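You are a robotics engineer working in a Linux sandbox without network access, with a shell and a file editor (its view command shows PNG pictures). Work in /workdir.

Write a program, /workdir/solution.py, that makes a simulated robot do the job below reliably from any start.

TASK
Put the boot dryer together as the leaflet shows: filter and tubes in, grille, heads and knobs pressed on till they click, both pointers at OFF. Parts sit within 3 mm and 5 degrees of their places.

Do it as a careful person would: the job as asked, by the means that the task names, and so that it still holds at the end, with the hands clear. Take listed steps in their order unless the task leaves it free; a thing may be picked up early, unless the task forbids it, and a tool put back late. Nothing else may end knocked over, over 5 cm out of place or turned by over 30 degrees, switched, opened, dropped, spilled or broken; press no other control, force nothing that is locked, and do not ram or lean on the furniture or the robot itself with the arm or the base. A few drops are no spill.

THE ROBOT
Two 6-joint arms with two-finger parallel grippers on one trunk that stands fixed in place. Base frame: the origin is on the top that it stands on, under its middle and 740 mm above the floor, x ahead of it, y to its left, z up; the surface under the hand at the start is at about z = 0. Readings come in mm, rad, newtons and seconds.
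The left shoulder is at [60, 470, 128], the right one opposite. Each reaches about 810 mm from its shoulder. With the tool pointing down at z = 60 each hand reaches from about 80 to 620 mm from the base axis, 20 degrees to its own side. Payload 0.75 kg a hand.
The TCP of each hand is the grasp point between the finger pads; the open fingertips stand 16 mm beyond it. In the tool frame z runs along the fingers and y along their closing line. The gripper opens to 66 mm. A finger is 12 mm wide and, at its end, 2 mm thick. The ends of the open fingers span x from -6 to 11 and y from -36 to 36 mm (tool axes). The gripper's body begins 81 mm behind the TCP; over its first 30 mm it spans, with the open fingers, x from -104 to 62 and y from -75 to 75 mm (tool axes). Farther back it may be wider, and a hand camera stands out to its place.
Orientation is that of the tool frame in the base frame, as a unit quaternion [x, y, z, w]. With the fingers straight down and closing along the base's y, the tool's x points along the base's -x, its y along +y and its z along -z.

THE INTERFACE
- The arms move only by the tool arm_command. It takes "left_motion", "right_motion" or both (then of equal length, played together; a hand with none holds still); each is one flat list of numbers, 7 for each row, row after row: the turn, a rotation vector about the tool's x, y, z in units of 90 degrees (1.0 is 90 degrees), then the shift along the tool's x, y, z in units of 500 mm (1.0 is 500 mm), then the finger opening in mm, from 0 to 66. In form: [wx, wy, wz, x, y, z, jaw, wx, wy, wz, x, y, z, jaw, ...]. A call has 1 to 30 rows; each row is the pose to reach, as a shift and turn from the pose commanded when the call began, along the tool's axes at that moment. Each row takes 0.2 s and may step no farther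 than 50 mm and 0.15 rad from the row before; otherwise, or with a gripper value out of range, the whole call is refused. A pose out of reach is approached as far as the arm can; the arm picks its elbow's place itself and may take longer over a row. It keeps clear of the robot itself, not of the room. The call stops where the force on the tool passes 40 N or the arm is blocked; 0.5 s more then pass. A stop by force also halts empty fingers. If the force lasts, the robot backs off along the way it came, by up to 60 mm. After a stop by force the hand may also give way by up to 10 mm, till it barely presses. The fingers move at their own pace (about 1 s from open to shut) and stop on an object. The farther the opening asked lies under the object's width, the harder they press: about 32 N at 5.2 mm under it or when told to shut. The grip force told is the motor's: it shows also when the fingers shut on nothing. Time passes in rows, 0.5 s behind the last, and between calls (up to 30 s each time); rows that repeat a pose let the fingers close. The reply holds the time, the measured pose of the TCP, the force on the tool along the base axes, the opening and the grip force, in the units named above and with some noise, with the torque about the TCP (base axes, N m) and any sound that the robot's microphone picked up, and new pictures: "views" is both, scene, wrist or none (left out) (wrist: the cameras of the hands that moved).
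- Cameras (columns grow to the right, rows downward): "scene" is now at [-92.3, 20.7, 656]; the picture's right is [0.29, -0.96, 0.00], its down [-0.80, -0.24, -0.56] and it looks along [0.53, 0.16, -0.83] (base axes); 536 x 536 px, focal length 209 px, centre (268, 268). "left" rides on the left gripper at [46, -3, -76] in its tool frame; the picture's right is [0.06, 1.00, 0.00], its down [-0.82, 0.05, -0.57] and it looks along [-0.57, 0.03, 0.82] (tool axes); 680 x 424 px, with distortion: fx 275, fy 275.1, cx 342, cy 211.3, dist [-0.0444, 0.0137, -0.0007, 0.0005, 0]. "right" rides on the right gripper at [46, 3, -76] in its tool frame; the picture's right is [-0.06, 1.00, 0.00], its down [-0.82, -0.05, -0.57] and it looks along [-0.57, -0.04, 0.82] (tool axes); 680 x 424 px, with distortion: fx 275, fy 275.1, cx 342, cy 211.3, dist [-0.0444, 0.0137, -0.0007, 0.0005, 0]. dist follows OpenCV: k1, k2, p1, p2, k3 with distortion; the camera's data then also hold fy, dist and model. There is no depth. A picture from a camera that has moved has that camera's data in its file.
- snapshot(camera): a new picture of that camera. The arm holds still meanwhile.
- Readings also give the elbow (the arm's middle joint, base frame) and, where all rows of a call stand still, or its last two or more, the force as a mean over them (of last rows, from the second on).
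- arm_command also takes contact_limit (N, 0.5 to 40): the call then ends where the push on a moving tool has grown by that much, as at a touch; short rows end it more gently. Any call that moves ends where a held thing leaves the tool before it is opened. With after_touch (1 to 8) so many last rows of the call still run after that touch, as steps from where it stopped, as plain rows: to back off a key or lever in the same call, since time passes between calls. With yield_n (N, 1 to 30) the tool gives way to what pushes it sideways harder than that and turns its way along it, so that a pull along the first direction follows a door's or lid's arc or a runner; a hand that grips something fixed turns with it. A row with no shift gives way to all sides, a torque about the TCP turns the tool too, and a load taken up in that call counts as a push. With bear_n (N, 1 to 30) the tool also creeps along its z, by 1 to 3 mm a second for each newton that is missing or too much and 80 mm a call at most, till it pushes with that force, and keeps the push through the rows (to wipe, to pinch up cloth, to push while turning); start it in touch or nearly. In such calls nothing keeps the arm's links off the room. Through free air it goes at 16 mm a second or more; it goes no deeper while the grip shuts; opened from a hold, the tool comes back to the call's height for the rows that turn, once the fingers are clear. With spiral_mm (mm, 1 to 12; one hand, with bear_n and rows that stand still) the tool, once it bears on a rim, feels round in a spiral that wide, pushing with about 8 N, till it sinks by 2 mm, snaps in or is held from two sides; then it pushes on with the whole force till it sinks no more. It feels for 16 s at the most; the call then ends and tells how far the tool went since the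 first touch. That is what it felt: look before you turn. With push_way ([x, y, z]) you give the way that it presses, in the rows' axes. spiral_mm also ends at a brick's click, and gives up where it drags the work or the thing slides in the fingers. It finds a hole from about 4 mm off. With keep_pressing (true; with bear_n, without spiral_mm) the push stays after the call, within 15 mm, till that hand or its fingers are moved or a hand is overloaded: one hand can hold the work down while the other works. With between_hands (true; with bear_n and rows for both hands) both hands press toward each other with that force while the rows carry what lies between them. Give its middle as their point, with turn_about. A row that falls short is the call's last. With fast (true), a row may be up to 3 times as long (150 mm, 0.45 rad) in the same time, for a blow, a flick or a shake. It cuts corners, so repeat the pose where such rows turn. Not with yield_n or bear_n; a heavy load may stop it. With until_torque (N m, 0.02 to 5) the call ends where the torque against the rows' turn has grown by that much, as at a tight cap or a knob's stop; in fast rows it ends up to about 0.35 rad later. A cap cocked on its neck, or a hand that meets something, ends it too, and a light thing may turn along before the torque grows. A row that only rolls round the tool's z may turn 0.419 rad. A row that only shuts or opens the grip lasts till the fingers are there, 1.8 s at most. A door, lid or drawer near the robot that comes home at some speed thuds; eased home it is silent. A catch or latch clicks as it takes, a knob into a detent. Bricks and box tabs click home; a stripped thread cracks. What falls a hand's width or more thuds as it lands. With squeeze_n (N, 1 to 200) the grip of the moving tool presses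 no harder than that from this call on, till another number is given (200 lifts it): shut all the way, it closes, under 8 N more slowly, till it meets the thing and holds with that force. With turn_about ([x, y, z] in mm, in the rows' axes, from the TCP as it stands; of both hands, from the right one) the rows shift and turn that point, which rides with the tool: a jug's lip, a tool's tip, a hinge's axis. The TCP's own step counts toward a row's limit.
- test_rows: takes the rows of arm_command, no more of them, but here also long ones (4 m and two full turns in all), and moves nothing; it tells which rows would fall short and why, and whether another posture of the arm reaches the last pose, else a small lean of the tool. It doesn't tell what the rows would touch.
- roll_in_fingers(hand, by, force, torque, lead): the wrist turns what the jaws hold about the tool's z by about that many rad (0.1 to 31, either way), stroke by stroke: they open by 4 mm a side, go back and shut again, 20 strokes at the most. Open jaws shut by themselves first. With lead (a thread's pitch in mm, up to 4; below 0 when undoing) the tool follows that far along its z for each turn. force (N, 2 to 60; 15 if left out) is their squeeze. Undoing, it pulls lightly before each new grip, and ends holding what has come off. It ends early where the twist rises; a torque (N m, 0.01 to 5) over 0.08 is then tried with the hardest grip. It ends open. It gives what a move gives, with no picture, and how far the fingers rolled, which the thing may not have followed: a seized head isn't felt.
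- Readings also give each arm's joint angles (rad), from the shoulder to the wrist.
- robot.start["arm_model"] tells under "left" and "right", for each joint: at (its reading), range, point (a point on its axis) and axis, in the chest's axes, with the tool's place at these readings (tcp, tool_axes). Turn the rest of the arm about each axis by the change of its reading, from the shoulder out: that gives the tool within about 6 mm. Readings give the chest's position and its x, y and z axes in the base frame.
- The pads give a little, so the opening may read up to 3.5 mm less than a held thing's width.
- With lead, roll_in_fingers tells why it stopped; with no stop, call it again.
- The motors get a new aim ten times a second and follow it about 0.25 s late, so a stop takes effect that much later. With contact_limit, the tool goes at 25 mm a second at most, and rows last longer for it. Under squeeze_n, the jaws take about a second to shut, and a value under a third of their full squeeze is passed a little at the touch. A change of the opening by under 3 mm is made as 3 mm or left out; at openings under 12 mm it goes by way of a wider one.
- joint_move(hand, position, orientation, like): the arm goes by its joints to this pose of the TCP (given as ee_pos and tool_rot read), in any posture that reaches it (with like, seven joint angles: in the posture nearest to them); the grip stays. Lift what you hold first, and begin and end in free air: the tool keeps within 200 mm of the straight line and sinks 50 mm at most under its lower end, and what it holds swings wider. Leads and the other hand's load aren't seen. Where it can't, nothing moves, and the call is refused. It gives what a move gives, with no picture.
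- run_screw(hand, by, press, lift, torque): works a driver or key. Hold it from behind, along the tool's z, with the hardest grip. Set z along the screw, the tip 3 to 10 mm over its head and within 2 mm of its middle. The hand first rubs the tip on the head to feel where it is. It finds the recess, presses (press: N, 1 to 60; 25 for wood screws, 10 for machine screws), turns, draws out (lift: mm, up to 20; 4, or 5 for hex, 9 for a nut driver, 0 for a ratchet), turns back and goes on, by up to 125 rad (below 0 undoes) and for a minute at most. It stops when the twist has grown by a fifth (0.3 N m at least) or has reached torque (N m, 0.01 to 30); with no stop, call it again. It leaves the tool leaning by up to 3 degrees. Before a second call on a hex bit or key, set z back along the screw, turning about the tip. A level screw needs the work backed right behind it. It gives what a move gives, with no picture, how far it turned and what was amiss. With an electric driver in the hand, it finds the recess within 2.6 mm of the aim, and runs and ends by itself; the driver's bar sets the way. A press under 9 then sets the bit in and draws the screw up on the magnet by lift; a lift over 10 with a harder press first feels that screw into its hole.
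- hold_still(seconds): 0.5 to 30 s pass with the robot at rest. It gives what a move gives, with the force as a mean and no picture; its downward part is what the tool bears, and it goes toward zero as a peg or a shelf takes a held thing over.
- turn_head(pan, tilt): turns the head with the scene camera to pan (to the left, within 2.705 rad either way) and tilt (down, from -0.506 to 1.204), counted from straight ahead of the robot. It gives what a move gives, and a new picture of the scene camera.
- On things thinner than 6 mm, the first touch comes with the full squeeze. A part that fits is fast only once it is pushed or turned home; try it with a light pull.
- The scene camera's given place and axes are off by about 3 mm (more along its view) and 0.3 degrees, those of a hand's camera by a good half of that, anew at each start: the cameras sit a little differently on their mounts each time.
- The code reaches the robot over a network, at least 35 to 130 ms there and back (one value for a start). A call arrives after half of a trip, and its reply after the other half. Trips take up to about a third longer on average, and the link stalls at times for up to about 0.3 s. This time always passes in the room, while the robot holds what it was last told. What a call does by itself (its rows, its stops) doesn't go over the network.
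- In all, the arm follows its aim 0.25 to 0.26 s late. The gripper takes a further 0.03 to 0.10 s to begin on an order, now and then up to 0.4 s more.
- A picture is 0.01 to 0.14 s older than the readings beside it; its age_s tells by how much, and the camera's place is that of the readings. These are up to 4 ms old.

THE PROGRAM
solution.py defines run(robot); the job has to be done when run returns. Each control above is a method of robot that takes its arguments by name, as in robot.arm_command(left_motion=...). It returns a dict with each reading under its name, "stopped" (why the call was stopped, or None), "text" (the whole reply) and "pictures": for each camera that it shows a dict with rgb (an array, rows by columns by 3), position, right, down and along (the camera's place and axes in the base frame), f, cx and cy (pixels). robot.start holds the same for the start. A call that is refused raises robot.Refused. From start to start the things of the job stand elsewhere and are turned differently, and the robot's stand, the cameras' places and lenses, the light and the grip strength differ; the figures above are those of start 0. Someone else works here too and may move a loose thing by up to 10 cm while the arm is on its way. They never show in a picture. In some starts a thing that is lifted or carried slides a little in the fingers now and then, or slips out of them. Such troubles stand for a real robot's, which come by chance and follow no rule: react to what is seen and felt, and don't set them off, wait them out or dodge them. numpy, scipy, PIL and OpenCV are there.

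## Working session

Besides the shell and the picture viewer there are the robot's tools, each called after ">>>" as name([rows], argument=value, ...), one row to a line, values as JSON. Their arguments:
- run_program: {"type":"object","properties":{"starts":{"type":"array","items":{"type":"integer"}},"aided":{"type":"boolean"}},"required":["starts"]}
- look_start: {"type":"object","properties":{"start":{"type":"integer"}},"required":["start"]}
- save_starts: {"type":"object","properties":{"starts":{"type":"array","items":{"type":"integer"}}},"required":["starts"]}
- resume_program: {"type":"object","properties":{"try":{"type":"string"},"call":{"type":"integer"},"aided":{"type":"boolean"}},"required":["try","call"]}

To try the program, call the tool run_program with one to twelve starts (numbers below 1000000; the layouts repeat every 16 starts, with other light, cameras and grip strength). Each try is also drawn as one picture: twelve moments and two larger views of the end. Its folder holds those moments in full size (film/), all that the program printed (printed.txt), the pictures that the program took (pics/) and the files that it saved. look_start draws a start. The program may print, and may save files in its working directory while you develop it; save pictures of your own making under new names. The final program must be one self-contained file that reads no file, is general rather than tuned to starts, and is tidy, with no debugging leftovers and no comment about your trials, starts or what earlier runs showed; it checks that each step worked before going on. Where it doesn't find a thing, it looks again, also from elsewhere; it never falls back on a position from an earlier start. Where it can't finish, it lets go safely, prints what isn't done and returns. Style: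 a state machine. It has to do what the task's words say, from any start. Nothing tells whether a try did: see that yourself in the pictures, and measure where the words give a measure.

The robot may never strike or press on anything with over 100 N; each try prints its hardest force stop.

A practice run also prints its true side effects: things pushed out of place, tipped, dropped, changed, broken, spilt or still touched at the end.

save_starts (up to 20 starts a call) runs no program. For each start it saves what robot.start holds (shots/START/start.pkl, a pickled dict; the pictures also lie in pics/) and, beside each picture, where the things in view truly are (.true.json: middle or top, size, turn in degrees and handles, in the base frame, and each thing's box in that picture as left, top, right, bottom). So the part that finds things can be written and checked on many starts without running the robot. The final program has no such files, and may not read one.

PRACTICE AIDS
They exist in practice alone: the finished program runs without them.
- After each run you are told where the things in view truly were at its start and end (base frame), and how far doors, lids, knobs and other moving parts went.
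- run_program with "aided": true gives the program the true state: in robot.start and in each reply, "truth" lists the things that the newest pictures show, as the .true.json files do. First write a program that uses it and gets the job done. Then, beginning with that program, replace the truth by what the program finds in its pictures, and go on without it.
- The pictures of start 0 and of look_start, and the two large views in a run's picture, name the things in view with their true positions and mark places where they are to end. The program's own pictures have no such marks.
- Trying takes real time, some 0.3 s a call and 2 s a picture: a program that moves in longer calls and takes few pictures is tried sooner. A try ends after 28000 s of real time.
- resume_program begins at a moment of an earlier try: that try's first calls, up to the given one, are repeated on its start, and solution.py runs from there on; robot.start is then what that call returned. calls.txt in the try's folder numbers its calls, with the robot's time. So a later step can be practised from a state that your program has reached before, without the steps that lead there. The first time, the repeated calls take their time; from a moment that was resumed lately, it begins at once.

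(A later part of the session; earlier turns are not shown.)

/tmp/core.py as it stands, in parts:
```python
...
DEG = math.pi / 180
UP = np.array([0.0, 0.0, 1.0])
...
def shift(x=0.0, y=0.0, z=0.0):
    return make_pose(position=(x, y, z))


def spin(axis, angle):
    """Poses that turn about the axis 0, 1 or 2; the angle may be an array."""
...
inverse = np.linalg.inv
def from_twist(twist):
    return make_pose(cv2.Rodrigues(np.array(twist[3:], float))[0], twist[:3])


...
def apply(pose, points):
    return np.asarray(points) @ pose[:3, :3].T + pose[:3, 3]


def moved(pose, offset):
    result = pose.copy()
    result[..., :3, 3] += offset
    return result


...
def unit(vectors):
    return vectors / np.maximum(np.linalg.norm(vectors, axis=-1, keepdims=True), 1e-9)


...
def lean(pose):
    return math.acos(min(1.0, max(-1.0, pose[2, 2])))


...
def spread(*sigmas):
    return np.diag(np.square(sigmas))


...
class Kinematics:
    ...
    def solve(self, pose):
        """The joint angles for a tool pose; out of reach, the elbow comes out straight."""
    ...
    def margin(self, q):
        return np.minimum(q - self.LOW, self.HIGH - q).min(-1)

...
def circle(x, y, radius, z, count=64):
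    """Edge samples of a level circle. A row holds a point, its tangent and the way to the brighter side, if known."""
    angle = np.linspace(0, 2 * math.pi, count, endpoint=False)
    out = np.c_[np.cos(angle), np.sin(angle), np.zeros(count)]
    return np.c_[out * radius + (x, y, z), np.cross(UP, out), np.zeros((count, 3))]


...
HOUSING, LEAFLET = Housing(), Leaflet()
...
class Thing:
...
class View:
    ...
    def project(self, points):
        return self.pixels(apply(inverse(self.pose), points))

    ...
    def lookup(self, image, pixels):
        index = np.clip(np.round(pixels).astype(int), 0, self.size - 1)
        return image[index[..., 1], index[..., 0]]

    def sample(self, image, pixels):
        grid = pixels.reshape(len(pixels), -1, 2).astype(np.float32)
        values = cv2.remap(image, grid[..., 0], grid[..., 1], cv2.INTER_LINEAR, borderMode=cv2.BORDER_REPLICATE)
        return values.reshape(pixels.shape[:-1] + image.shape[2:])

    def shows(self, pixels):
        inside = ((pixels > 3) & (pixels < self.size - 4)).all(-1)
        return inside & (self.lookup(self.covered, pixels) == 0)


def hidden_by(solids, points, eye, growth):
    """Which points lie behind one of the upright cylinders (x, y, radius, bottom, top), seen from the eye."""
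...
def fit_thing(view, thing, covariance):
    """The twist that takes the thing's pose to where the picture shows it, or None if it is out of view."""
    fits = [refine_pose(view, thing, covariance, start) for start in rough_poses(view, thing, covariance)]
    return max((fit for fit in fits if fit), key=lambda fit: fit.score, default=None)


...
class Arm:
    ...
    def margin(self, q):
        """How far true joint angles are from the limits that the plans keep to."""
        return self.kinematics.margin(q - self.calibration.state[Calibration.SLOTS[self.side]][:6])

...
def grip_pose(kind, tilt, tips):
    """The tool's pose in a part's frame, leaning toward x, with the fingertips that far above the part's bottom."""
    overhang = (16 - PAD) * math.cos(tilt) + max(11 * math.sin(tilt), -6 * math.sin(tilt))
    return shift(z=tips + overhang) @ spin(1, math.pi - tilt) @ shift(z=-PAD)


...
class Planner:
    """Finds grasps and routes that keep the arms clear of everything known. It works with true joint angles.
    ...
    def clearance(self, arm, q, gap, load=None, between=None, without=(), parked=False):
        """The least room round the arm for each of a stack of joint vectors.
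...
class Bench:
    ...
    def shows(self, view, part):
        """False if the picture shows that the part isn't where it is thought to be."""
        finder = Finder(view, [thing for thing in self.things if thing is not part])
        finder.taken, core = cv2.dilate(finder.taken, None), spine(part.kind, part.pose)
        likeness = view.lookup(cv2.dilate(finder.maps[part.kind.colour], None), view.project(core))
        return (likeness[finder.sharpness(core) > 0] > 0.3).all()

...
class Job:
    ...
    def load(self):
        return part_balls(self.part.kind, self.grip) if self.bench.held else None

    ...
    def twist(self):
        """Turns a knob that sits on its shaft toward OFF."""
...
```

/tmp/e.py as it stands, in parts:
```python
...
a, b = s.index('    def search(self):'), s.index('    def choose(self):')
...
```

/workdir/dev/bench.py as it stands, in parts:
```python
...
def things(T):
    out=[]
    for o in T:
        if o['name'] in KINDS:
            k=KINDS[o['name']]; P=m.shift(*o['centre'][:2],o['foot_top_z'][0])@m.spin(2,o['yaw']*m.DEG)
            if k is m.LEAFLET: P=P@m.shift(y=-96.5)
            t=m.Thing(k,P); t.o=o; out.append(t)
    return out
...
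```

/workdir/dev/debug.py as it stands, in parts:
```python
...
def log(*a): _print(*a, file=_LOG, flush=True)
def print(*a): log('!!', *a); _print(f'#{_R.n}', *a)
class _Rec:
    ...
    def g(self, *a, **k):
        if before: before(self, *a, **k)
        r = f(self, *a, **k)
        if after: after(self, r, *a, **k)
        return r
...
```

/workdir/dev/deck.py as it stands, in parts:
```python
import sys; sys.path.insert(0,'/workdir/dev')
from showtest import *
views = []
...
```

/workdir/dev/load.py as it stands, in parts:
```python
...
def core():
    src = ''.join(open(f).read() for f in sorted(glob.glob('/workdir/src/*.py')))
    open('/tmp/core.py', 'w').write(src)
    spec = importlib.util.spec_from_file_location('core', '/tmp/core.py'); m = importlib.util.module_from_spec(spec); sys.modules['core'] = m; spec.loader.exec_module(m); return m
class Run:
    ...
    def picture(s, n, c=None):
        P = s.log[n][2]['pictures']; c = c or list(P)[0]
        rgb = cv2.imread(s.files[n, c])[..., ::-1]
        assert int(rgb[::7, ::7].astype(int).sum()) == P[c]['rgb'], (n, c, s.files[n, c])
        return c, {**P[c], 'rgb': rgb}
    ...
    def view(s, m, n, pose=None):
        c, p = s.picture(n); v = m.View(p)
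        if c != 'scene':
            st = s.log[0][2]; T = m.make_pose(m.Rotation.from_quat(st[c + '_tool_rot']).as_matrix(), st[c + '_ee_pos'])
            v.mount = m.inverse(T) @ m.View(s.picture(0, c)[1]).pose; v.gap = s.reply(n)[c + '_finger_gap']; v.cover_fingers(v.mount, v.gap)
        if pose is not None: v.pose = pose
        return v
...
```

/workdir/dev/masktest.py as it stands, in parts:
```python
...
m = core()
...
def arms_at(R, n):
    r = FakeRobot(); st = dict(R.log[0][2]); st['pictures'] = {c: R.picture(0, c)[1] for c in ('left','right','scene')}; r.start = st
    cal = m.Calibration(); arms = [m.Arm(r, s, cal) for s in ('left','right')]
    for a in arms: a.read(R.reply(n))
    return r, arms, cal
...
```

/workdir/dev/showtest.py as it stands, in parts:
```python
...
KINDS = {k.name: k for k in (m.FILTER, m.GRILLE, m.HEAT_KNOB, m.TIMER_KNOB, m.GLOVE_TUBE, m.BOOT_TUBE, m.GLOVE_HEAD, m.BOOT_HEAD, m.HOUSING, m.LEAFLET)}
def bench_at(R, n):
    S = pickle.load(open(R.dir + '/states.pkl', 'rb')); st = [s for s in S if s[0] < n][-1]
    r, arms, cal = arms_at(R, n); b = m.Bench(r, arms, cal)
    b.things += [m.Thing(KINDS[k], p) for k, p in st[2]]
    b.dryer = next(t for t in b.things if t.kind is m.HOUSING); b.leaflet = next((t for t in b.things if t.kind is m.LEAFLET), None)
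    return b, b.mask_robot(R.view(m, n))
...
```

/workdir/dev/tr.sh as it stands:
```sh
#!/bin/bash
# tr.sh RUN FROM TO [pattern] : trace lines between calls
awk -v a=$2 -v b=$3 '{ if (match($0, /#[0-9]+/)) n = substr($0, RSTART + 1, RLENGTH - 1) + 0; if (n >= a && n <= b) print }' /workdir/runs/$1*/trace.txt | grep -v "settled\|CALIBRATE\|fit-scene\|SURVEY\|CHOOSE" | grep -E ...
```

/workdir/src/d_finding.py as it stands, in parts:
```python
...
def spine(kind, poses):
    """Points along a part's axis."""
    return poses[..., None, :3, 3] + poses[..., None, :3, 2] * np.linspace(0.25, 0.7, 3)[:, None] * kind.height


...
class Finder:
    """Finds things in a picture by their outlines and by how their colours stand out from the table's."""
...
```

View /tmp/a.png

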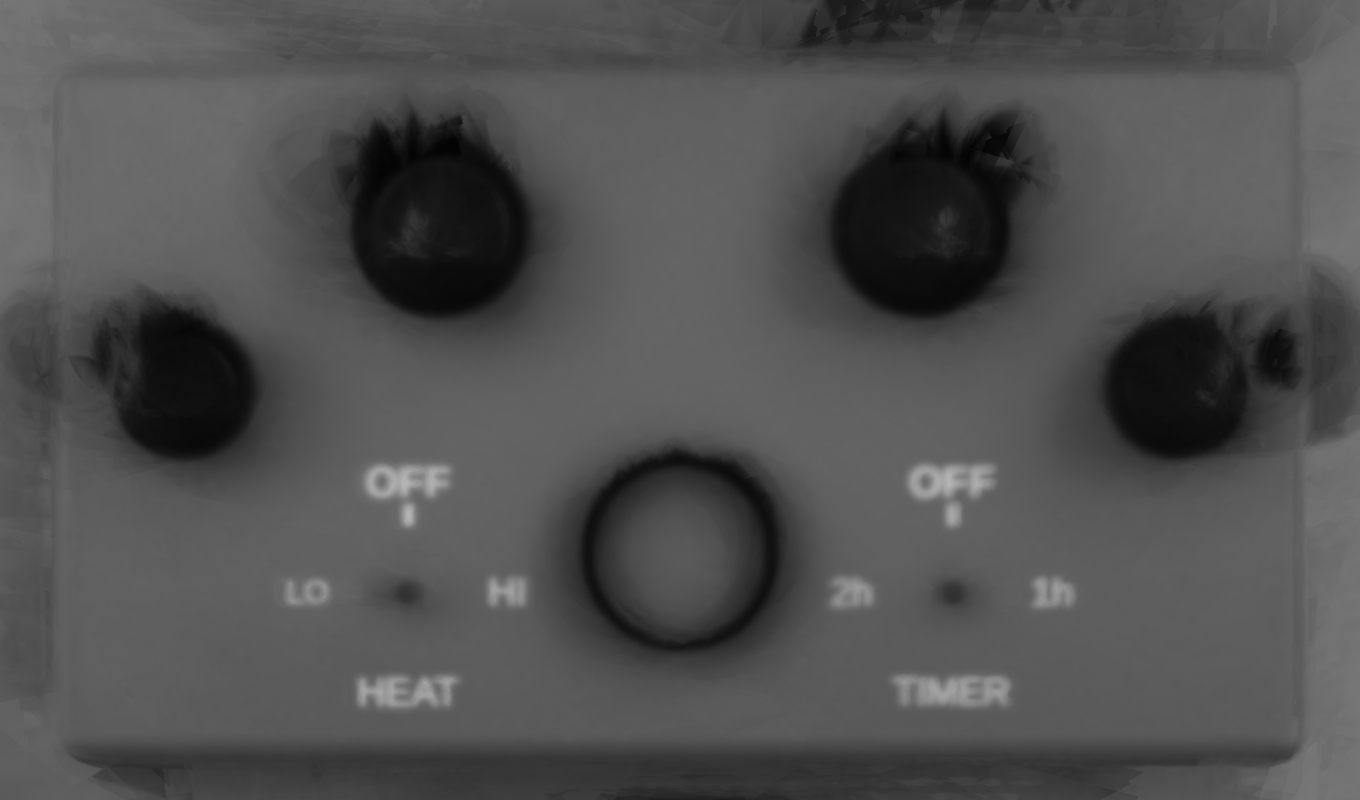

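```bash
cd /workdir; cat > dev/deck2.py <<'EOF'
import sys; sys.path.insert(0,'/workdir/dev')
from showtest import *
V = pickle.load(open('/tmp/deckviews.pkl', 'rb')); runs = {}
res = {k: [] for k in ('x-', 'x+', 'y-', 'y+')}
for a, n, pose, P, bl in V:
    R = runs.get(a) or runs.setdefault(a, Run(a)); v = R.view(m, n, pose); v.blockers = [m.Thing(KINDS[k], p) for k, p in bl]
    eye = m.apply(m.inverse(P), v.pose[:3, 3])
    for key, ax, sg, guess, span in (('x-', 0, -1, 155, (-75, 70)), ('x+', 0, 1, 155, (-75, 70)), ('y-', 1, -1, 89, (-140, 140)), ('y+', 1, 1, 84, (-140, 140))):
        if sg * eye[ax] > guess - 3: continue
        t = np.arange(*span, 4.0); u = np.arange(guess - 9, guess + 7, 0.2)
        pts = np.zeros((len(t), len(u), 3)); pts[..., 2] = 66; pts[..., 1 - ax] = t[:, None]; pts[..., ax] = sg * u
        w = m.apply(P, pts.reshape(-1, 3)); px = v.project(w).reshape(len(t), len(u), 2)
        ok = (v.shows(px) & ~m.hidden_by(m.HOUSING.solids, pts.reshape(-1, 3), eye, 1).reshape(len(t), -1)).all(1)
        if ok.sum() < 10: continue
        c = v.sample(v.rgb, px[ok]); g = np.sqrt(((c[:, 4:] - c[:, :-4]) ** 2).mean(-1)); e = u[2:-2][g.argmax(1)]
        med = np.median(e); good = np.abs(e - med) < 1
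        if good.mean() > 0.6:
            el = math.atan2(eye[2] - 66, med - sg * eye[ax]); res[key].append((el / m.DEG, e[good].mean(), np.linalg.norm(eye - (0, 0, 66))))
for k, r in res.items():
    r = np.array(sorted(r)); el = r[:, 0] * m.DEG
    # silhouette of an edge rounded by rho, projected on the deck's plane: X - rho + rho*tan(el/2)
    A = np.c_[np.ones(len(r)), np.tan(el / 2) - 1]; x = np.linalg.lstsq(A, r[:, 1], rcond=None)[0]
    print(k, len(r), 'X, rho', x, 'sd', (r[:, 1] - A @ x).std().round(2), 'el', r[[0, -1], 0]); print('   ', r[::max(1, len(r) // 9), :2].round(1).tolist())
M = np.load('/tmp/deck.npy'); S = 4; xs, ys = np.arange(-170, 170, 1 / S), np.arange(100, -100, -1 / S)
for cx in (-68, 68):
    i = np.abs(xs - cx) < 4; j = (ys > -35) & (ys < -23)
    sub = M[np.ix_(j, i)]; print(cx, 'rows', dict(zip(ys[j][::2].tolist(), sub[:, 13:19].mean(1)[::2].round().tolist()))); print('cols', dict(zip((xs[i] - cx)[::2].tolist(), sub[18:28].mean(0)[::2].round().tolist())))
EOF
sed -i 's/^from showtest import \*/from showtest import *\nimport math/' dev/deck2.py; python dev/deck2.py
```

```text
x- 24 X, rho [159.2    7.36] sd 0.83 el [28.97 83.2 ]
    [[29.0, 153.4], [32.4, 154.1], [33.0, 153.5], [33.7, 153.7], [34.8, 153.2], [36.7, 154.5], [37.0, 154.5], [40.9, 154.9], [54.6, 156.0], [65.6, 157.0], [66.6, 157.1], [81.0, 155.6]]
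x+ 23 X, rho [157.72   5.01] sd 0.77 el [32.08 82.35]
    [[32.1, 153.8], [32.9, 153.9], [36.6, 154.8], [37.1, 154.3], [37.3, 154.9], [40.2, 155.0], [48.8, 155.5], [49.6, 155.3], [49.8, 155.6], [58.4, 156.5], [80.7, 155.8], [82.3, 156.1]]
y- 13 X, rho [86.9 -2.4] sd 1.53 el [48.96 83.62]
    [[49.0, 86.3], [53.1, 88.1], [53.8, 88.0], [54.2, 87.8], [55.0, 87.9], [55.8, 87.4], [64.1, 89.2], [67.4, 89.3], [72.3, 89.7], [77.9, 90.3], [82.3, 85.9], [82.7, 85.5], [83.6, 85.2]]
y+ 10 X, rho [84.35  1.84] sd 0.79 el [39.92 86.88]
    [[39.9, 81.9], [46.1, 83.2], [48.0, 83.1], [48.2, 83.4], [54.1, 83.7], [57.0, 84.4], [57.3, 84.4], [62.8, 84.6], [72.8, 82.5], [86.9, 84.1]]
-68 rows {-23.25: 136.0, -23.75: 128.0, -24.25: 120.0, -24.75: 118.0, -25.25: 122.0, -25.75: 135.0, -26.25: 150.0, -26.75: 161.0, -27.25: 169.0, -27.75: 174.0, -28.25: 176.0, -28.75: 177.0, -29.25: 176.0, -29.75: 173.0, -30.25: 167.0, -30.75: 159.0, -31.25: 143.0, -31.75: 122.0, -32.25: 110.0, -32.75: 104.0, -33.25: 101.0, -33.75: 100.0, -34.25: 98.0, -34.75: 97.0}
cols {-3.75: 104.0, -3.25: 104.0, -2.75: 106.0, -2.25: 119.0, -1.75: 132.0, -1.25: 149.0, -0.75: 168.0, -0.25: 176.0, 0.25: 176.0, 0.75: 170.0, 1.25: 150.0, 1.75: 128.0, 2.25: 115.0, 2.75: 109.0, 3.25: 103.0, 3.75: 101.0}
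68 rows {-23.25: 135.0, -23.75: 127.0, -24.25: 119.0, -24.75: 118.0, -25.25: 124.0, -25.75: 133.0, -26.25: 142.0, -26.75: 153.0, -27.25: 158.0, -27.75: 162.0, -28.25: 163.0, -28.75: 164.0, -29.25: 164.0, -29.75: 161.0, -30.25: 156.0, -30.75: 148.0, -31.25: 136.0, -31.75: 120.0, -32.25: 109.0, -32.75: 102.0, -33.25: 98.0, -33.75: 97.0, -34.25: 96.0, -34.75: 96.0}
cols {-3.75: 99.0, -3.25: 100.0, -2.75: 104.0, -2.25: 114.0, -1.75: 129.0, -1.25: 146.0, -0.75: 160.0, -0.25: 166.0, 0.25: 163.0, 0.75: 156.0, 1.25: 148.0, 1.75: 139.0, 2.25: 120.0, 2.75: 105.0, 3.25: 100.0, 3.75: 99.0}
```

```bash
cd /workdir; rm -rf /tmp/src_v16; cp -r src /tmp/src_v16; cat dev/sub.py; cat > /tmp/p.py <<'EOF'
import sys; sys.path.insert(0, '/workdir/dev')
from sub import sub
sub('b', '''    LOW, HIGH = np.array([-160.0, -90.0, 0.0]), np.array([160.0, 86.0, 66.0])
    DECK = 66.0
''', '''    LOW, HIGH = np.array([-160.0, -92.0, 0.0]), np.array([160.0, 88.0, 66.0])
    DECK, ROUNDING = 66.0, 8.0
''')
sub('b', '''    def edges(self, eye):
        pieces = []
        for x, y, outer, inner, top in self.COLLARS:
''', '''    def skyline(self, eye):
        """Edge samples where the deck's rounded borders curve away from the eye."""
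        low, high = self.LOW + self.ROUNDING, self.HIGH - self.ROUNDING
        corners = np.array([(low[0], low[1], high[2]), (high[0], low[1], high[2]), high, (low[0], high[1], high[2])])
        for start, end in zip(corners, np.roll(corners, -1, 0)):
            out = np.cross(unit(end - start), UP)
            back, rise = (start - eye) @ out, (eye - start)[2]
            slope = math.atan2(rise, back) - math.asin(self.ROUNDING / max(math.hypot(back, rise), self.ROUNDING))
            if 0 < slope < 76 * DEG:
                yield moved_edges(line(start, end, 8), self.ROUNDING * (math.sin(slope) * out + math.cos(slope) * UP))

    def edges(self, eye):
        pieces = list(self.skyline(eye))
        for x, y, *_ in self.SHAFTS:
            tick = np.array([(-1.4, 16.6, 0), (1.4, 16.6, 0), (1.4, 22.3, 0), (-1.4, 22.3, 0)]) + (x, y, self.DECK)
            pieces += [line(start, end, 0.9, UP) for start, end in zip(tick, np.roll(tick, -1, 0))]
        for x, y, outer, inner, top in self.COLLARS:
''')
sub('b', '''def flanks(''', '''def line(start, end, spacing, normal=(0, 0, 0)):
    """Edge samples between two points. With the normal of a surface, its brighter side lies to the left."""
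    points = np.linspace(start, end, 1 + round(np.linalg.norm(end - start) / spacing))[1:-1]
    tangent = unit(end - start)
    return np.c_[points, np.tile([*tangent, *np.cross(normal, tangent)], (len(points), 1))]


def flanks(''')
sub('b', '''                yield moved_edges(line(start, end, 8), self.ROUNDING * (math.sin(slope) * out + math.cos(slope) * UP))
''', '''                offset = self.ROUNDING * (math.sin(slope) * out + math.cos(slope) * UP)
                yield line(start + offset, end + offset, 7)
''')
EOF
python /tmp/p.py; cat > dev/refit.py <<'EOF'
import sys; sys.path.insert(0,'/workdir/dev')
from showtest import *
# refit.py RUN [from to] : logged dryer fits against fits with the present model
R = Run(sys.argv[1]); a, b = (int(sys.argv[2]), int(sys.argv[3])) if len(sys.argv) > 2 else (0, 9999); rows = []
for f in R.fits:
    if f[1] == 'dryer base' and a <= f[0] <= b and R.log[f[0]][2].get('pictures'):
        scene = 'scene' in R.log[f[0]][2]['pictures']
        v = bench_at(R, f[0])[1] if scene and f[0] > 5 else R.view(m, f[0], f[4]); v.blockers = [m.Thing(KINDS[k], p) for k, p in f[5]]
        g = m.fit_thing(v, m.Thing(m.HOUSING, f[2]), f[3]); o = f[6]
        if len(sys.argv) > 2: print(f[0], 'scene' * scene, o and (round(o['matched'], 2), o['count'], o['twist'][:3].round(1)), '->', g and (round(g.matched, 2), g.count, g.twist[:3].round(1), np.degrees(g.twist[3:]).round(1)))
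        if o and g: rows.append((scene, o['matched'], g.matched, o['count'], g.count, *(g.twist - o['twist'])[:3]))
r = np.array(rows)
for s in (0, 1):
    q = r[r[:, 0] == s]
    if len(q): print('scene' if s else 'hand', len(q), 'mean', q[:, 1:].mean(0), 'sd', q[:, 5:].std(0), 'low matched', np.sort(q[:, 1])[:4], np.sort(q[:, 2])[:4])
EOF
python dev/refit.py 018_start36 209 240; python dev/refit.py 018_start37 400 435; python dev/refit.py 018_start33;  python dev/refit.py 018_start38
```

```text
def sub(f, a, b, n=1):
    f = f if '/' in f else [p for p in __import__('glob').glob('/workdir/src/*.py') if p.split('/')[-1].startswith(f)][0]
    s = open(f).read(); assert s.count(a) >= 1, (f, a); assert n == 0 or s.count(a) == 1, ('many', f, a); open(f, 'w').write(s.replace(a, b))
209  (0.84, 195, array([ 0.2, -0.2,  0.3])) -> (0.88, 242, array([ 0. , -0.2,  0.4]), array([0.1, 0.1, 0.2]))
212  (0.91, 85, array([0.5, 0.2, 0.2])) -> (0.86, 115, array([-0. ,  0.1,  0.4]), array([0.1, 0.1, 0. ]))
224  (0.82, 79, array([ 0.1,  0.1, -0. ])) -> (0.78, 106, array([-0.5, -0.1,  0.3]), array([-0.1,  0.1,  0. ]))
227  (0.91, 95, array([-0.1, -0.1, -0.3])) -> (0.87, 125, array([-0.6, -0.2, -0.1]), array([-0. ,  0.2,  0. ]))
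236  (0.84, 79, array([0.2, 0.4, 0.2])) -> (0.78, 106, array([-0.5,  0.2,  0.5]), array([-0.1,  0.1,  0.1]))
239  (0.91, 93, array([ 0.1, -0.2, -0.1])) -> (0.89, 124, array([-0.5, -0.4,  0.3]), array([-0.1,  0.1, -0. ]))
hand 6 mean [  0.87   0.85 104.33 136.33  -0.52  -0.15   0.27] sd [0.17 0.08 0.09] low matched [0.82 0.84 0.84 0.91] [0.78 0.78 0.86 0.87]
405  (0.72, 60, array([-0.2, -0.5,  0.3])) -> (0.72, 60, array([-0.2, -0.5,  0.3]), array([-0., -0., -0.]))
408  None -> (0.97, 30, array([ 0. , -0.5,  0.3]), array([-0.1,  0. ,  0.1]))
419  None -> (0.97, 31, array([-0.2, -0.5,  0.1]), array([-0.1,  0.1,  0.1]))
422  None -> (0.97, 30, array([-0.1, -0.5,  0.2]), array([-0.1,  0.1,  0.1]))
430  None -> (1.0, 31, array([-0.1, -0.4,  0.1]), array([-0.1,  0.1,  0.1]))
433  None -> (1.0, 30, array([-0. , -0.4,  0.2]), array([-0.1,  0. ,  0.1]))
hand 1 mean [ 0.72  0.72 60.   60.    0.    0.    0.  ] sd [0. 0. 0.] low matched [0.72] [0.72]
hand 34 mean [  0.92   0.93 225.71 269.15  -0.05  -0.11  -0.03] sd [0.13 0.23 0.18] low matched [0.73 0.75 0.81 0.83] [0.78 0.84 0.85 0.86]
scene 29 mean [  0.95   0.93 341.52 411.1   -0.05  -0.15  -0.  ] sd [0.02 0.02 0.  ] low matched [0.9  0.9  0.92 0.93] [0.88 0.89 0.89 0.89]
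hand 56 mean [  0.92   0.91 272.02 316.98   0.01  -0.01  -0.02] sd [0.07 0.09 0.12] low matched [0.67 0.69 0.76 0.77] [0.75 0.76 0.76 0.77]
scene 37 mean [  0.8    0.82 351.46 403.78   0.08  -0.28  -0.  ] sd [0.07 0.16 0.  ] low matched [0.73 0.73 0.73 0.73] [0.76 0.77 0.77 0.77]
```

```bash
cd /workdir; cat > /tmp/t.py <<'EOF'
import sys; sys.path.insert(0,'/workdir/dev')
from showtest import *
R = Run('018_start36')
for n in (209, 212, 227, 236, 269):
    F = {f[1]: f for f in R.fits if f[0] == n}; f = F['dryer base']; k = F['heat knob']
    v = R.view(m, n, f[4]); v.blockers = [m.Thing(KINDS[a], p) for a, p in f[5]]
    Pk = k[2] @ m.from_twist(k[6]['twist'])
    print(n, 'prior sd', np.sqrt(np.diag(f[3]))[:3], np.degrees(np.sqrt(np.diag(f[3]))[3:]), 'cam diff', (k[4] - f[4])[:3, 3])
    for cov in (f[3], f[3] * 9, m.spread(5, 5, 5, .03, .03, .03)):
        g = m.fit_thing(v, m.Thing(m.HOUSING, f[2]), cov); P = f[2] @ m.from_twist(g.twist)
        print('   ', round(g.matched, 2), g.count, 'knob foot in dryer - seat', m.apply(m.inverse(P), Pk[:3, 3]) - (-68, -48, 66), np.degrees(g.twist[3:]))
    T = {o['name']: o for o in R.log[n][2].get('truth', [])}
    if 'heat knob' in T and 'dryer base' in T:
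        d = T['dryer base']; print('    truth', T['heat knob']['centre'], d['centre'], d['yaw'])
EOF
python /tmp/t.py; tail -30 runs/018_start36/trace.txt | grep RESULT; grep -n "RESULT heat\|RESULT timer" runs/018_start36/trace.txt
```

```text
209 prior sd [1.89 1.83 1.06] [0.32 0.34 0.38] cam diff [0. 0. 0.]
    0.88 242 knob foot in dryer - seat [-17.9   24.43  65.28] [0.12 0.07 0.17]
    0.88 242 knob foot in dryer - seat [-17.85  24.34  65.11] [0.15 0.13 0.13]
    0.85 242 knob foot in dryer - seat [-17.83  24.11  65.  ] [0.09 0.16 0.06]
    truth [401.0, 93.0, 141.0] [432.0, 11.0, 44.0] -84.0
212 prior sd [0.75 0.61 0.55] [0.24 0.19 0.19] cam diff [0. 0. 0.]
    0.86 115 knob foot in dryer - seat [ 1.1  -0.01 26.41] [0.09 0.06 0.02]
    0.88 114 knob foot in dryer - seat [ 1.15 -0.01 26.35] [0.16 0.12 0.02]
    0.88 114 knob foot in dryer - seat [ 1.17 -0.01 26.33] [0.17 0.13 0.01]
    truth [379.0, 71.0, 102.0] [432.0, 11.0, 44.0] -84.0
227 prior sd [0.6  0.44 0.36] [0.21 0.14 0.11] cam diff [0. 0. 0.]
    0.87 125 knob foot in dryer - seat [ 1.97  1.27 27.7 ] [-0.    0.15  0.02]
    0.87 125 knob foot in dryer - seat [ 2.02  1.38 27.71] [0.08 0.18 0.05]
    0.87 125 knob foot in dryer - seat [ 2.02  1.41 27.73] [0.1  0.18 0.06]
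    truth [380.0, 71.0, 103.0] [432.0, 11.0, 44.0] -84.0
236 prior sd [0.58 0.46 0.42] [0.2  0.15 0.14] cam diff [0. 0. 0.]
    0.78 106 knob foot in dryer - seat [ 1.56  0.67 14.76] [-0.05  0.05  0.05]
    0.8 105 knob foot in dryer - seat [ 1.67  0.67 14.68] [0.03 0.11 0.04]
    0.8 105 knob foot in dryer - seat [ 1.7   0.67 14.66] [0.07 0.14 0.04]
    truth [380.0, 71.0, 90.0] [432.0, 11.0, 44.0] -84.0
269 prior sd [1.5  1.54 0.85] [0.29 0.28 0.38] cam diff [0. 0. 0.]
    0.89 254 knob foot in dryer - seat [-16.88  24.38  69.68] [0.11 0.07 0.13]
    0.89 254 knob foot in dryer - seat [-16.83  24.44  69.57] [0.16 0.11 0.14]
    0.89 254 knob foot in dryer - seat [-16.83  24.45  69.57] [0.17 0.11 0.14]
    truth [401.0, 92.0, 145.0] [432.0, 11.0, 44.0] -84.0
   RESULT boot head@[487.5 -49.9 240.2] lean 0 yaw -0.9 rel [-0.  -0.2 -0.9] survey turn -72.0  truth [482.0, -45.0, 240.0] yaw -93.0 tilt 0
370:   RESULT heat knob@[384.3  69.1  77.2] lean 2 yaw -87.5 rel [-0.3 -0.3  1. ] survey turn -3.0  truth [379.0, 74.0, 77.0] yaw -87.0 tilt 0
407:   RESULT heat knob@[385.   68.6  76.4] lean 1 yaw -85.4 rel [ 0.2 -0.   0.2] survey turn -0.8  truth [379.0, 74.0, 77.0] yaw -85.0 tilt 0
497:   RESULT timer knob@[397.5 -66.3  76.9] lean 2 yaw -84.9 rel [-0.2 -0.4  0.7] survey turn -0.3  truth [393.0, -62.0, 77.0] yaw -85.0 tilt 0
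```

```bash
cd /workdir; grep -n "lost glove\|!!" runs/018_start35/trace.txt | head -5; W=170 dev/tr.sh 018_start35 255 325 | grep -v "fit glove" | tail -42; cat dev/release.py | head -40
```

```text
328:   lost glove tube@[420.  -83.5 120.9] lean 0 yaw -149.5
329:!! verify: the glove tube doesn't sit in its place
349:!! choose: the glove tube can't be gripped
355:!! choose: the glove tube can't be gripped
361:!! choose: the glove tube can't be gripped
 #266 fit dryer base: m=0.95 n=171 s=0.55 d=[-0.1 -0.1 0.5] [ 0.2 -0. 0.2]
#266 ALIGN
 pads in part [-1. -1.1 61.3] gap 29.4 glove tube@[421.2 -82.9 151.1] lean 1 yaw -149.6 truth [414.0, -81.0, 151.0] yaw -67.0 tilt 1
 #269 fit dryer base: m=0.93 n=59 s=0.36 d=[0. 1. 0.2] [ 0.1 0. -0.2]
#273 PRESS
 #274 push 0 h=26.7 off [ 1. -0.6] F [ 3. -5. 1.1] gap 29.4
 #275 push 4 h=23.6 off [-0.5 1.8] F [-0.9 2.6 -1.8] gap 29.4
 #276 push 0 h=22.7 off [ 1. -0.1] F [ 3.5 -5.3 0.3] gap 29.4
 #277 push 0 h=23.0 off [ 1.3 -0.7] F [ 1.5 -3.4 0.8] gap 29.4
 #278 push 4 h=21.6 off [ 0.6 -0.3] F [ 1.9 -3.6 2.1] gap 29.4
 #279 push 2 h=22.5 off [-0. 0.5] F [-1.6 1.7 0.4] gap 29.4
 #280 push 6 h=22.4 off [0.5 1. ] F [ 2.1 -3.6 4.6] gap 29.4
 #281 push 9 h=22.5 off [0.4 1. ] F [ 2.6 -5.7 10.5] gap 29.4
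 pads in part [-1. -1.3 61.4] gap 29.4 glove tube@[421.3 -80.8 142.7] lean 0 yaw -149.8 truth [414.0, -78.0, 143.0] yaw -67.0 tilt 1
 #283 fit dryer base: m=0.91 n=81 s=0.40 d=[0. 0.1 0.1] [0. 0. 0.]
#283 ALIGN
 pads in part [-1. -1.3 61.4] gap 29.4 glove tube@[419.7 -83.3 151.4] lean 0 yaw -150.0 truth [413.0, -81.0, 152.0] yaw -67.0 tilt 1
 #286 fit dryer base: m=0.88 n=57 s=0.37 d=[ 0.1 0.3 -0. ] [ 0. -0. -0.1]
#291 PRESS
 #292 push 0 h=20.6 off [ 1.3 -0.6] F [ 1.5 -1.6 -1.3] gap 29.4
 #293 push 0 h=20.6 off [ 1.4 -0.5] F [ 2.3 -4.9 2.1] gap 29.4
 #294 push 4 h=20.0 off [ 1.2 -1.2] F [ 5.3 -7.5 4.2] gap 29.4
 #295 push 7 h=19.7 off [ 0.6 -0.8] F [ 3. -5.5 6. ] gap 29.4
 #296 push 10 h=10.3 off [-2. 2.7] F [ 2.2 -4.2 2.9] gap 29.1
 #297 push 1 h=6.1 off [-1.1 0.6] F [ 1.5 -3.7 2.6] gap 29.1
 #298 push 0 h=5.6 off [-0.8 0. ] F [ 0.4 -1.3 2.5] gap 29.1
 #299 push 4 h=3.6 off [-0.7 0.2] F [ 2.6 -5.9 3.5] gap 29.1
 #300 push 2 h=2.6 off [-0.6 -0.2] F [ 2.1 -4.7 6.1] gap 29.1
 #301 push 1 h=2.6 off [-0.6 -0.2] F [-1.6 1.2 -2.3] gap 29.1
 #302 push 4 h=1.8 off [-0.2 -0.1] F [ 3.5 -5.7 3. ] gap 29.1
 #303 push 3 h=1.8 off [-0.2 -0.1] F [-0.9 1. -0.1] gap 29.1
 #304 push 7 h=1.6 off [-0.2 0. ] F [ 2.9 -4.2 6.8] gap 29.1
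 #305 push 10 h=1.4 off [0.1 0.1] F [ 2.3 -3.8 6.4] gap 29.1
 #306 push 14 h=1.3 off [0.1 0.1] F [ 2.8 -6.6 10.7] gap 29.1
#310 VERIFY
 #311 fit dryer base: m=0.82 n=118 s=0.41 d=[ 1.9 -1.5 -0.4] [-0.1 -0.3 0. ]
 lost glove tube@[420. -83.5 120.9] lean 0 yaw -149.5
!! verify: the glove tube doesn't sit in its place
#311 RECOVER
#318 SEARCH
 #322 fit dryer base: none
 #325 fit dryer base: m=0.92 n=374 s=0.62 d=[ 1.5 -0.9 -0.1] [-0.1 -0.1 -0.1]
import sys; sys.path.insert(0,'/workdir/dev')
from load import *
for d in sorted(sum([glob.glob(f'/workdir/runs/{a}*') for a in sys.argv[1:]], [])):
    log = pickle.load(open(d + '/log.pkl', 'rb'))[0]; gap = {'left': 66, 'right': 66}; out = ''
    T = lambda n, k: [o for o in log[n][2].get('truth') or [] if k in o['name']]
    for n, (c, kw, r) in enumerate(log[:-3]):
        for s in gap:
            if s + '_motion' in kw:
                g = r[s + '_finger_gap']
                if (27 < gap[s] < 31 or 36 < gap[s] < 39.3) and g > gap[s] + 8 and r[s + '_ee_pos'][2] > 100 and T(n - 1, 'tube') and T(n - 1, 'dryer') and T(n + 2, 'dryer'):
                    p = np.array(r[s + '_ee_pos']); o = min(T(n - 1, 'tube'), key=lambda o: np.linalg.norm(o['centre'][:2] - p[:2]))
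                    if np.linalg.norm(o['centre'][:2] - p[:2]) < 25 and p[2] < 215 and (gap[s] < 31) == ('glove' in o['name']):
                        o2 = min(T(n + 2, 'tube'), key=lambda x: np.linalg.norm(np.subtract(x['centre'], o['centre'])))
                        b = np.subtract(T(n + 2, 'dryer')[0]['centre'], T(n - 1, 'dryer')[0]['centre'])[:2]; mv = np.linalg.norm(np.subtract(o2['centre'], o['centre']))
                        out += f" | {o['name'][0]} h{o['centre'][2] - (121 if gap[s] < 31 else 149):.0f} t{o['tilt']}" + (f' B{b.astype(int)}' if b.any() else '') + (f' M{mv:.0f}' if mv > 4.5 else '')
                gap[s] = g
    print(os.path.basename(d), out)
```

```bash
cd /workdir; W=200 dev/tr.sh 018_start35 343 349 | tail -5; ls runs/018_start35/pics | tail -22 | tr '\n' ' '; cat dev/masktest.py | head -20; python - <<'EOF'
import sys; sys.path.insert(0,'/workdir/dev')
from showtest import *
R = Run('018_start35'); ns = [n for n, c in R.files if 318 < n < 346 and c != 'scene']; print(ns)
ims = [cv2.resize(cv2.imread(R.files[n, c]), None, fx=.65, fy=.65) for n, c in R.files if 318 < n < 346 and c != 'scene'][1:10]
cv2.imwrite('/tmp/a.png', np.vstack([np.hstack(ims[i:i+3]) for i in (0, 3, 6)]))
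EOF
```

```text
 glove tube@[404.2 -31.1 81.5] lean 90 yaw 61.8 r=1.10 truth [395.0, -31.0, 81.0] yaw 153.0 tilt 90
!! choose: the glove tube can't be gripped
#348 RECOVER
!! choose: the glove tube can't be gripped
#349 RECOVER
374_right.json 374_right.png 376_right.json 376_right.png 378_right.json 378_right.png 380_right.json 380_right.png 384_right.json 384_right.png 387_scene.json 387_scene.png 388_scene.json 388_scene.png 389_scene.json 389_scene.png 390_scene.json 390_scene.png 391_scene.json 391_scene.png 392_scene.json 392_scene.png import sys; sys.path.insert(0,'/workdir/dev')
from load import *
m = core()
class FakeRobot:
    pass
def arms_at(R, n):
    r = FakeRobot(); st = dict(R.log[0][2]); st['pictures'] = {c: R.picture(0, c)[1] for c in ('left','right','scene')}; r.start = st
    cal = m.Calibration(); arms = [m.Arm(r, s, cal) for s in ('left','right')]
    for a in arms: a.read(R.reply(n))
    return r, arms, cal
if __name__ == '__main__':
    R = Run(sys.argv[1]); out = []
    for n in map(int, sys.argv[2:]):
        r, arms, cal = arms_at(R, n)
        b = m.Bench(r, arms, cal); v = b.mask_robot(R.view(m, n))
        img = cv2.resize(np.ascontiguousarray(R.picture(n)[1]['rgb'][..., ::-1]), None, fx=2, fy=2, interpolation=cv2.INTER_CUBIC)
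        cs, _ = cv2.findContours(cv2.resize(v.covered, None, fx=2, fy=2, interpolation=cv2.INTER_NEAREST), cv2.RETR_LIST, cv2.CHAIN_APPROX_NONE)
        cv2.drawContours(img, cs, -1, (0,0,255), 1)
        for a in arms:
            e, w, t = a.kinematics.frames(a.q)
[322, 325, 327, 329, 332, 337, 339, 341, 343]Traceback (most recent call last):
  File "<stdin>", line 5, in <module>
    return _nx.concatenate(arrs, 0, dtype=dtype, casting=casting)
           ~~~~~~~~~~~~~~~^^^^^^^^^^^^^^^^^^^^^^^^^^^^^^^^^^^^^^^
ValueError: all the input array dimensions except for the concatenation axis must match exactly, but along dimension 1, the array at index 0 has size 1326 and the array at index 2 has size 884
```

View /tmp/a.png

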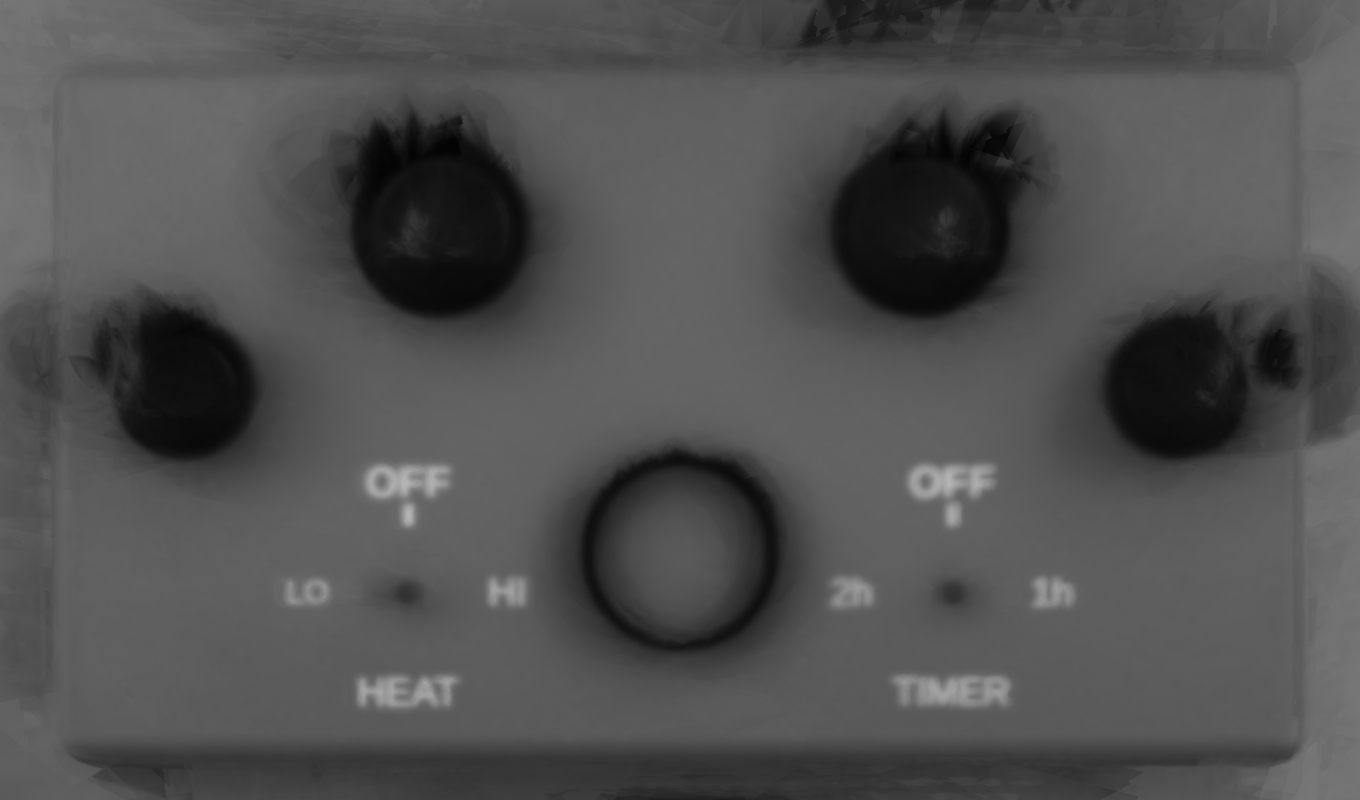

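```bash
cd /workdir; cat > /tmp/t.py <<'EOF'
import sys, time; sys.path.insert(0,'/workdir/dev')
from showtest import *
R = Run('018_start35'); S = pickle.load(open(R.dir + '/states.pkl', 'rb')); st = [s for s in S if s[0] <= 348][-1]
r, arms, cal = arms_at(R, 348); things = [m.Thing(KINDS[k], p) for k, p in st[2]]
dryer = things[0]; part = [t for t in things if t.kind is m.GLOVE_TUBE and m.lean(t.pose) > 1][0]
print('in dryer frame: foot', m.apply(m.inverse(dryer.pose), part.pose[:3, 3]), 'top', m.apply(m.inverse(dryer.pose) @ part.pose, (0, 0, 110)))
P = m.Planner(arms, things)
for tips in (10, 25, 40, 50, 68, 80, 95):
  for gap in (66, 43, 38):
    out = []
    for arm in arms:
        best = -99
        for tilt in P.TILTS:
            poses = part.pose @ m.spin(2, P.BEARINGS) @ m.grip_pose(part.kind, tilt, tips)
            poses = poses[np.abs(poses[:, 2, 1]) < 0.12]
            for pose in poses:
                tr = np.stack([pose @ m.shift(z=-70), pose @ m.shift(z=-30), pose, m.moved(pose, (0, 0, 45))]); q = arm.kinematics.solve(tr)
                if arm.margin(q).min() > 0: best = max(best, P.clearance(arm, q, gap, between=part, parked=True).min())
        out.append(round(best, 1))
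    print(tips, gap, out, end=' | ')
  print()
EOF
python /tmp/t.py
```

```text
in dryer frame: foot [119.35 -38.4   81.59] top [22.58 13.89 81.5 ]
10 66 [np.float64(-4.0), np.float64(-5.6)] | 10 43 [np.float64(-1.8), np.float64(0.6)] | 10 38 [np.float64(-0.2), np.float64(0.6)] | 
25 66 [np.float64(-4.0), np.float64(-5.6)] | 25 43 [np.float64(-2.4), np.float64(-2.7)] | 25 38 [np.float64(-1.6), np.float64(-0.2)] | 
40 66 [np.float64(-1.4), -99] | 40 43 [np.float64(-0.9), -99] | 40 38 [np.float64(-0.2), -99] | 
50 66 [np.float64(-2.4), -99] | 50 43 [np.float64(1.4), -99] | 50 38 [np.float64(3.2), -99] | 
68 66 [np.float64(-3.9), -99] | 68 43 [np.float64(-2.2), -99] | 68 38 [np.float64(-0.9), -99] | 
80 66 [np.float64(-7.2), -99] | 80 43 [np.float64(-1.2), -99] | 80 38 [np.float64(0.5), -99] | 
95 66 [np.float64(-6.4), -99] | 95 43 [np.float64(1.4), -99] | 95 38 [np.float64(1.9), -99] | 
```

```bash
cd /workdir; sed -n '/^class Finder/,/def marks/p' src/d_finding.py | tail -48; python - <<'EOF'
import sys; sys.path.insert(0,'/workdir/dev')
from showtest import *
R = Run('018_start36'); n = [n for n, c in R.files if c == 'scene' and 95 < n < 99][-1]; b, v = bench_at(R, n)
p = [t for t in b.things if t.kind is m.GLOVE_TUBE and abs(t.pose[0, 3] - 294.8) < 3][0]
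F = m.Finder(v, [t for t in b.things if t is not p]); core = v.project(m.spine(p.kind, p.pose)); print(n, core, v.lookup(F.tones, core), v.lookup(F.maps['white'], core))
img = np.ascontiguousarray(R.picture(n)[1]['rgb'][..., ::-1]); c = core[1].astype(int); crop = lambda im: cv2.resize(im[c[1]-50:c[1]+50, c[0]-60:c[0]+60], None, fx=5, fy=5, interpolation=cv2.INTER_NEAREST)
A = crop(img); W = crop(np.repeat((F.maps['white'] * 255).astype(np.uint8)[..., None], 3, 2))
for q in core: cv2.circle(A, tuple(((q - c + (60.5, 50.5)) * 5).astype(int)), 2, (0, 0, 255), -1)
cv2.imwrite('/tmp/a.png', np.hstack([A, W]))
EOF
```

```text
            corners = apply(self.dryer.pose, grid(*zip(HOUSING.LOW - 3, HOUSING.HIGH + 3)))
            housing, deck = view.hull(corners), view.hull(corners[1::2]) & (self.taken == 0)

        red, green, blue = np.moveaxis(np.log((view.rgb + 8) / (330 - view.rgb)), -1, 0)
        self.over_deck = green - (np.median(green[deck > 0]) if deck.any() else 0)
        tones = np.stack([blue - red, green - (red + blue) / 2, green], -1)
        pixels = view.project(self.TABLE)
        pixels = pixels[view.shows(pixels) & (view.lookup(self.taken | housing, pixels) == 0)]
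        tones -= np.median(view.lookup(tones, pixels) if len(pixels) else tones.reshape(-1, 3), 0)
        plain = np.float32((np.abs(tones) < (0.15, 0.06, 0.7)).all(-1) & (self.taken | housing == 0))[..., None]
        tones -= cv2.GaussianBlur(tones * plain, (0, 0), 20) / (cv2.GaussianBlur(plain, (0, 0), 20)[..., None] + 0.02)
        self.tones = tones * np.float32((2, 2, 1))

        cool, green, light = np.moveaxis(tones, -1, 0)
        neutral = ramp(cool, 0.07, 0.2) * ramp(cool, 1.25, 1.0) * ramp(green, 0.25, 0.12)
        self.maps = {"white": neutral * np.where(housing, ramp(self.over_deck, 0.1, 0.45), ramp(light, -1.5, -1.0)),
                     "black": neutral * np.where(housing, ramp(self.over_deck, -0.3, -0.6), ramp(light, -0.35, -0.65)),
                     "grey": neutral * ramp(cool, 0.35, 0.5) * ramp(light - cool, -0.4, -0.65),
                     "paper": neutral * (1 - housing),
                     "blue": ramp(cool, 0.8, 1.2) * ramp(green, 0.25, 0.1),
                     "teal": ramp(cool, 0.5, 0.9) * ramp(green, 0.12, 0.28),
                     "red": ramp(cool, -0.2, -0.5) * ramp(green, -0.25, -0.5),
                     "orange": ramp(cool, -0.1, -0.3) * ramp(green, -0.6, -0.4)}

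    def claim(self, thing):
        """Takes a thing's pixels out of the search for others."""
        self.taken |= silhouette(self.view, thing)
        self.view.blockers.append(thing)

    def share(self, colour, pixels, unknown):
        """The mean likeness to a colour over each row of pixels. Those that tell nothing count less, as unknown."""
        free = self.view.shows(pixels) & (self.view.lookup(self.taken, pixels) == 0)
        return np.average(np.where(free, self.view.lookup(self.maps[colour], pixels), unknown), -1, 0.4 + 0.6 * free)

    def contrast(self, first, second):
        step = np.linalg.norm(self.view.lookup(self.tones, first) - self.view.lookup(self.tones, second), axis=-1)
        return np.where(self.view.shows(first) & self.view.shows(second), step / (step + 0.25), 0.3)

    def darkness(self, spots, around):
        light = [self.view.lookup(self.tones[..., 2], pixels).mean(-1) for pixels in (spots, around)]
        return np.where(self.view.shows(spots).all(-1), ramp(light[1] - light[0], 0, 0.7), 0.3)

    def vacant(self, seat):
        """Whether the black mouth of the collar round a tube's seat shows."""
        pixels = self.view.project(apply(seat, circle(0, 0, 6, 21, 4)[:, :3]))
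        return self.view.shows(pixels).all() and self.view.lookup(self.over_deck, pixels).mean() < -1.0

    def marks(self, poses, points):
98 [[217.8  249.92]
 [216.35 244.85]
 [214.82 239.48]] [[ 0.27 -0.06 -0.69]
 [ 0.06 -0.09 -0.7 ]
 [ 0.41 -0.12 -0.57]] [0.51 0.   1.  ]
```

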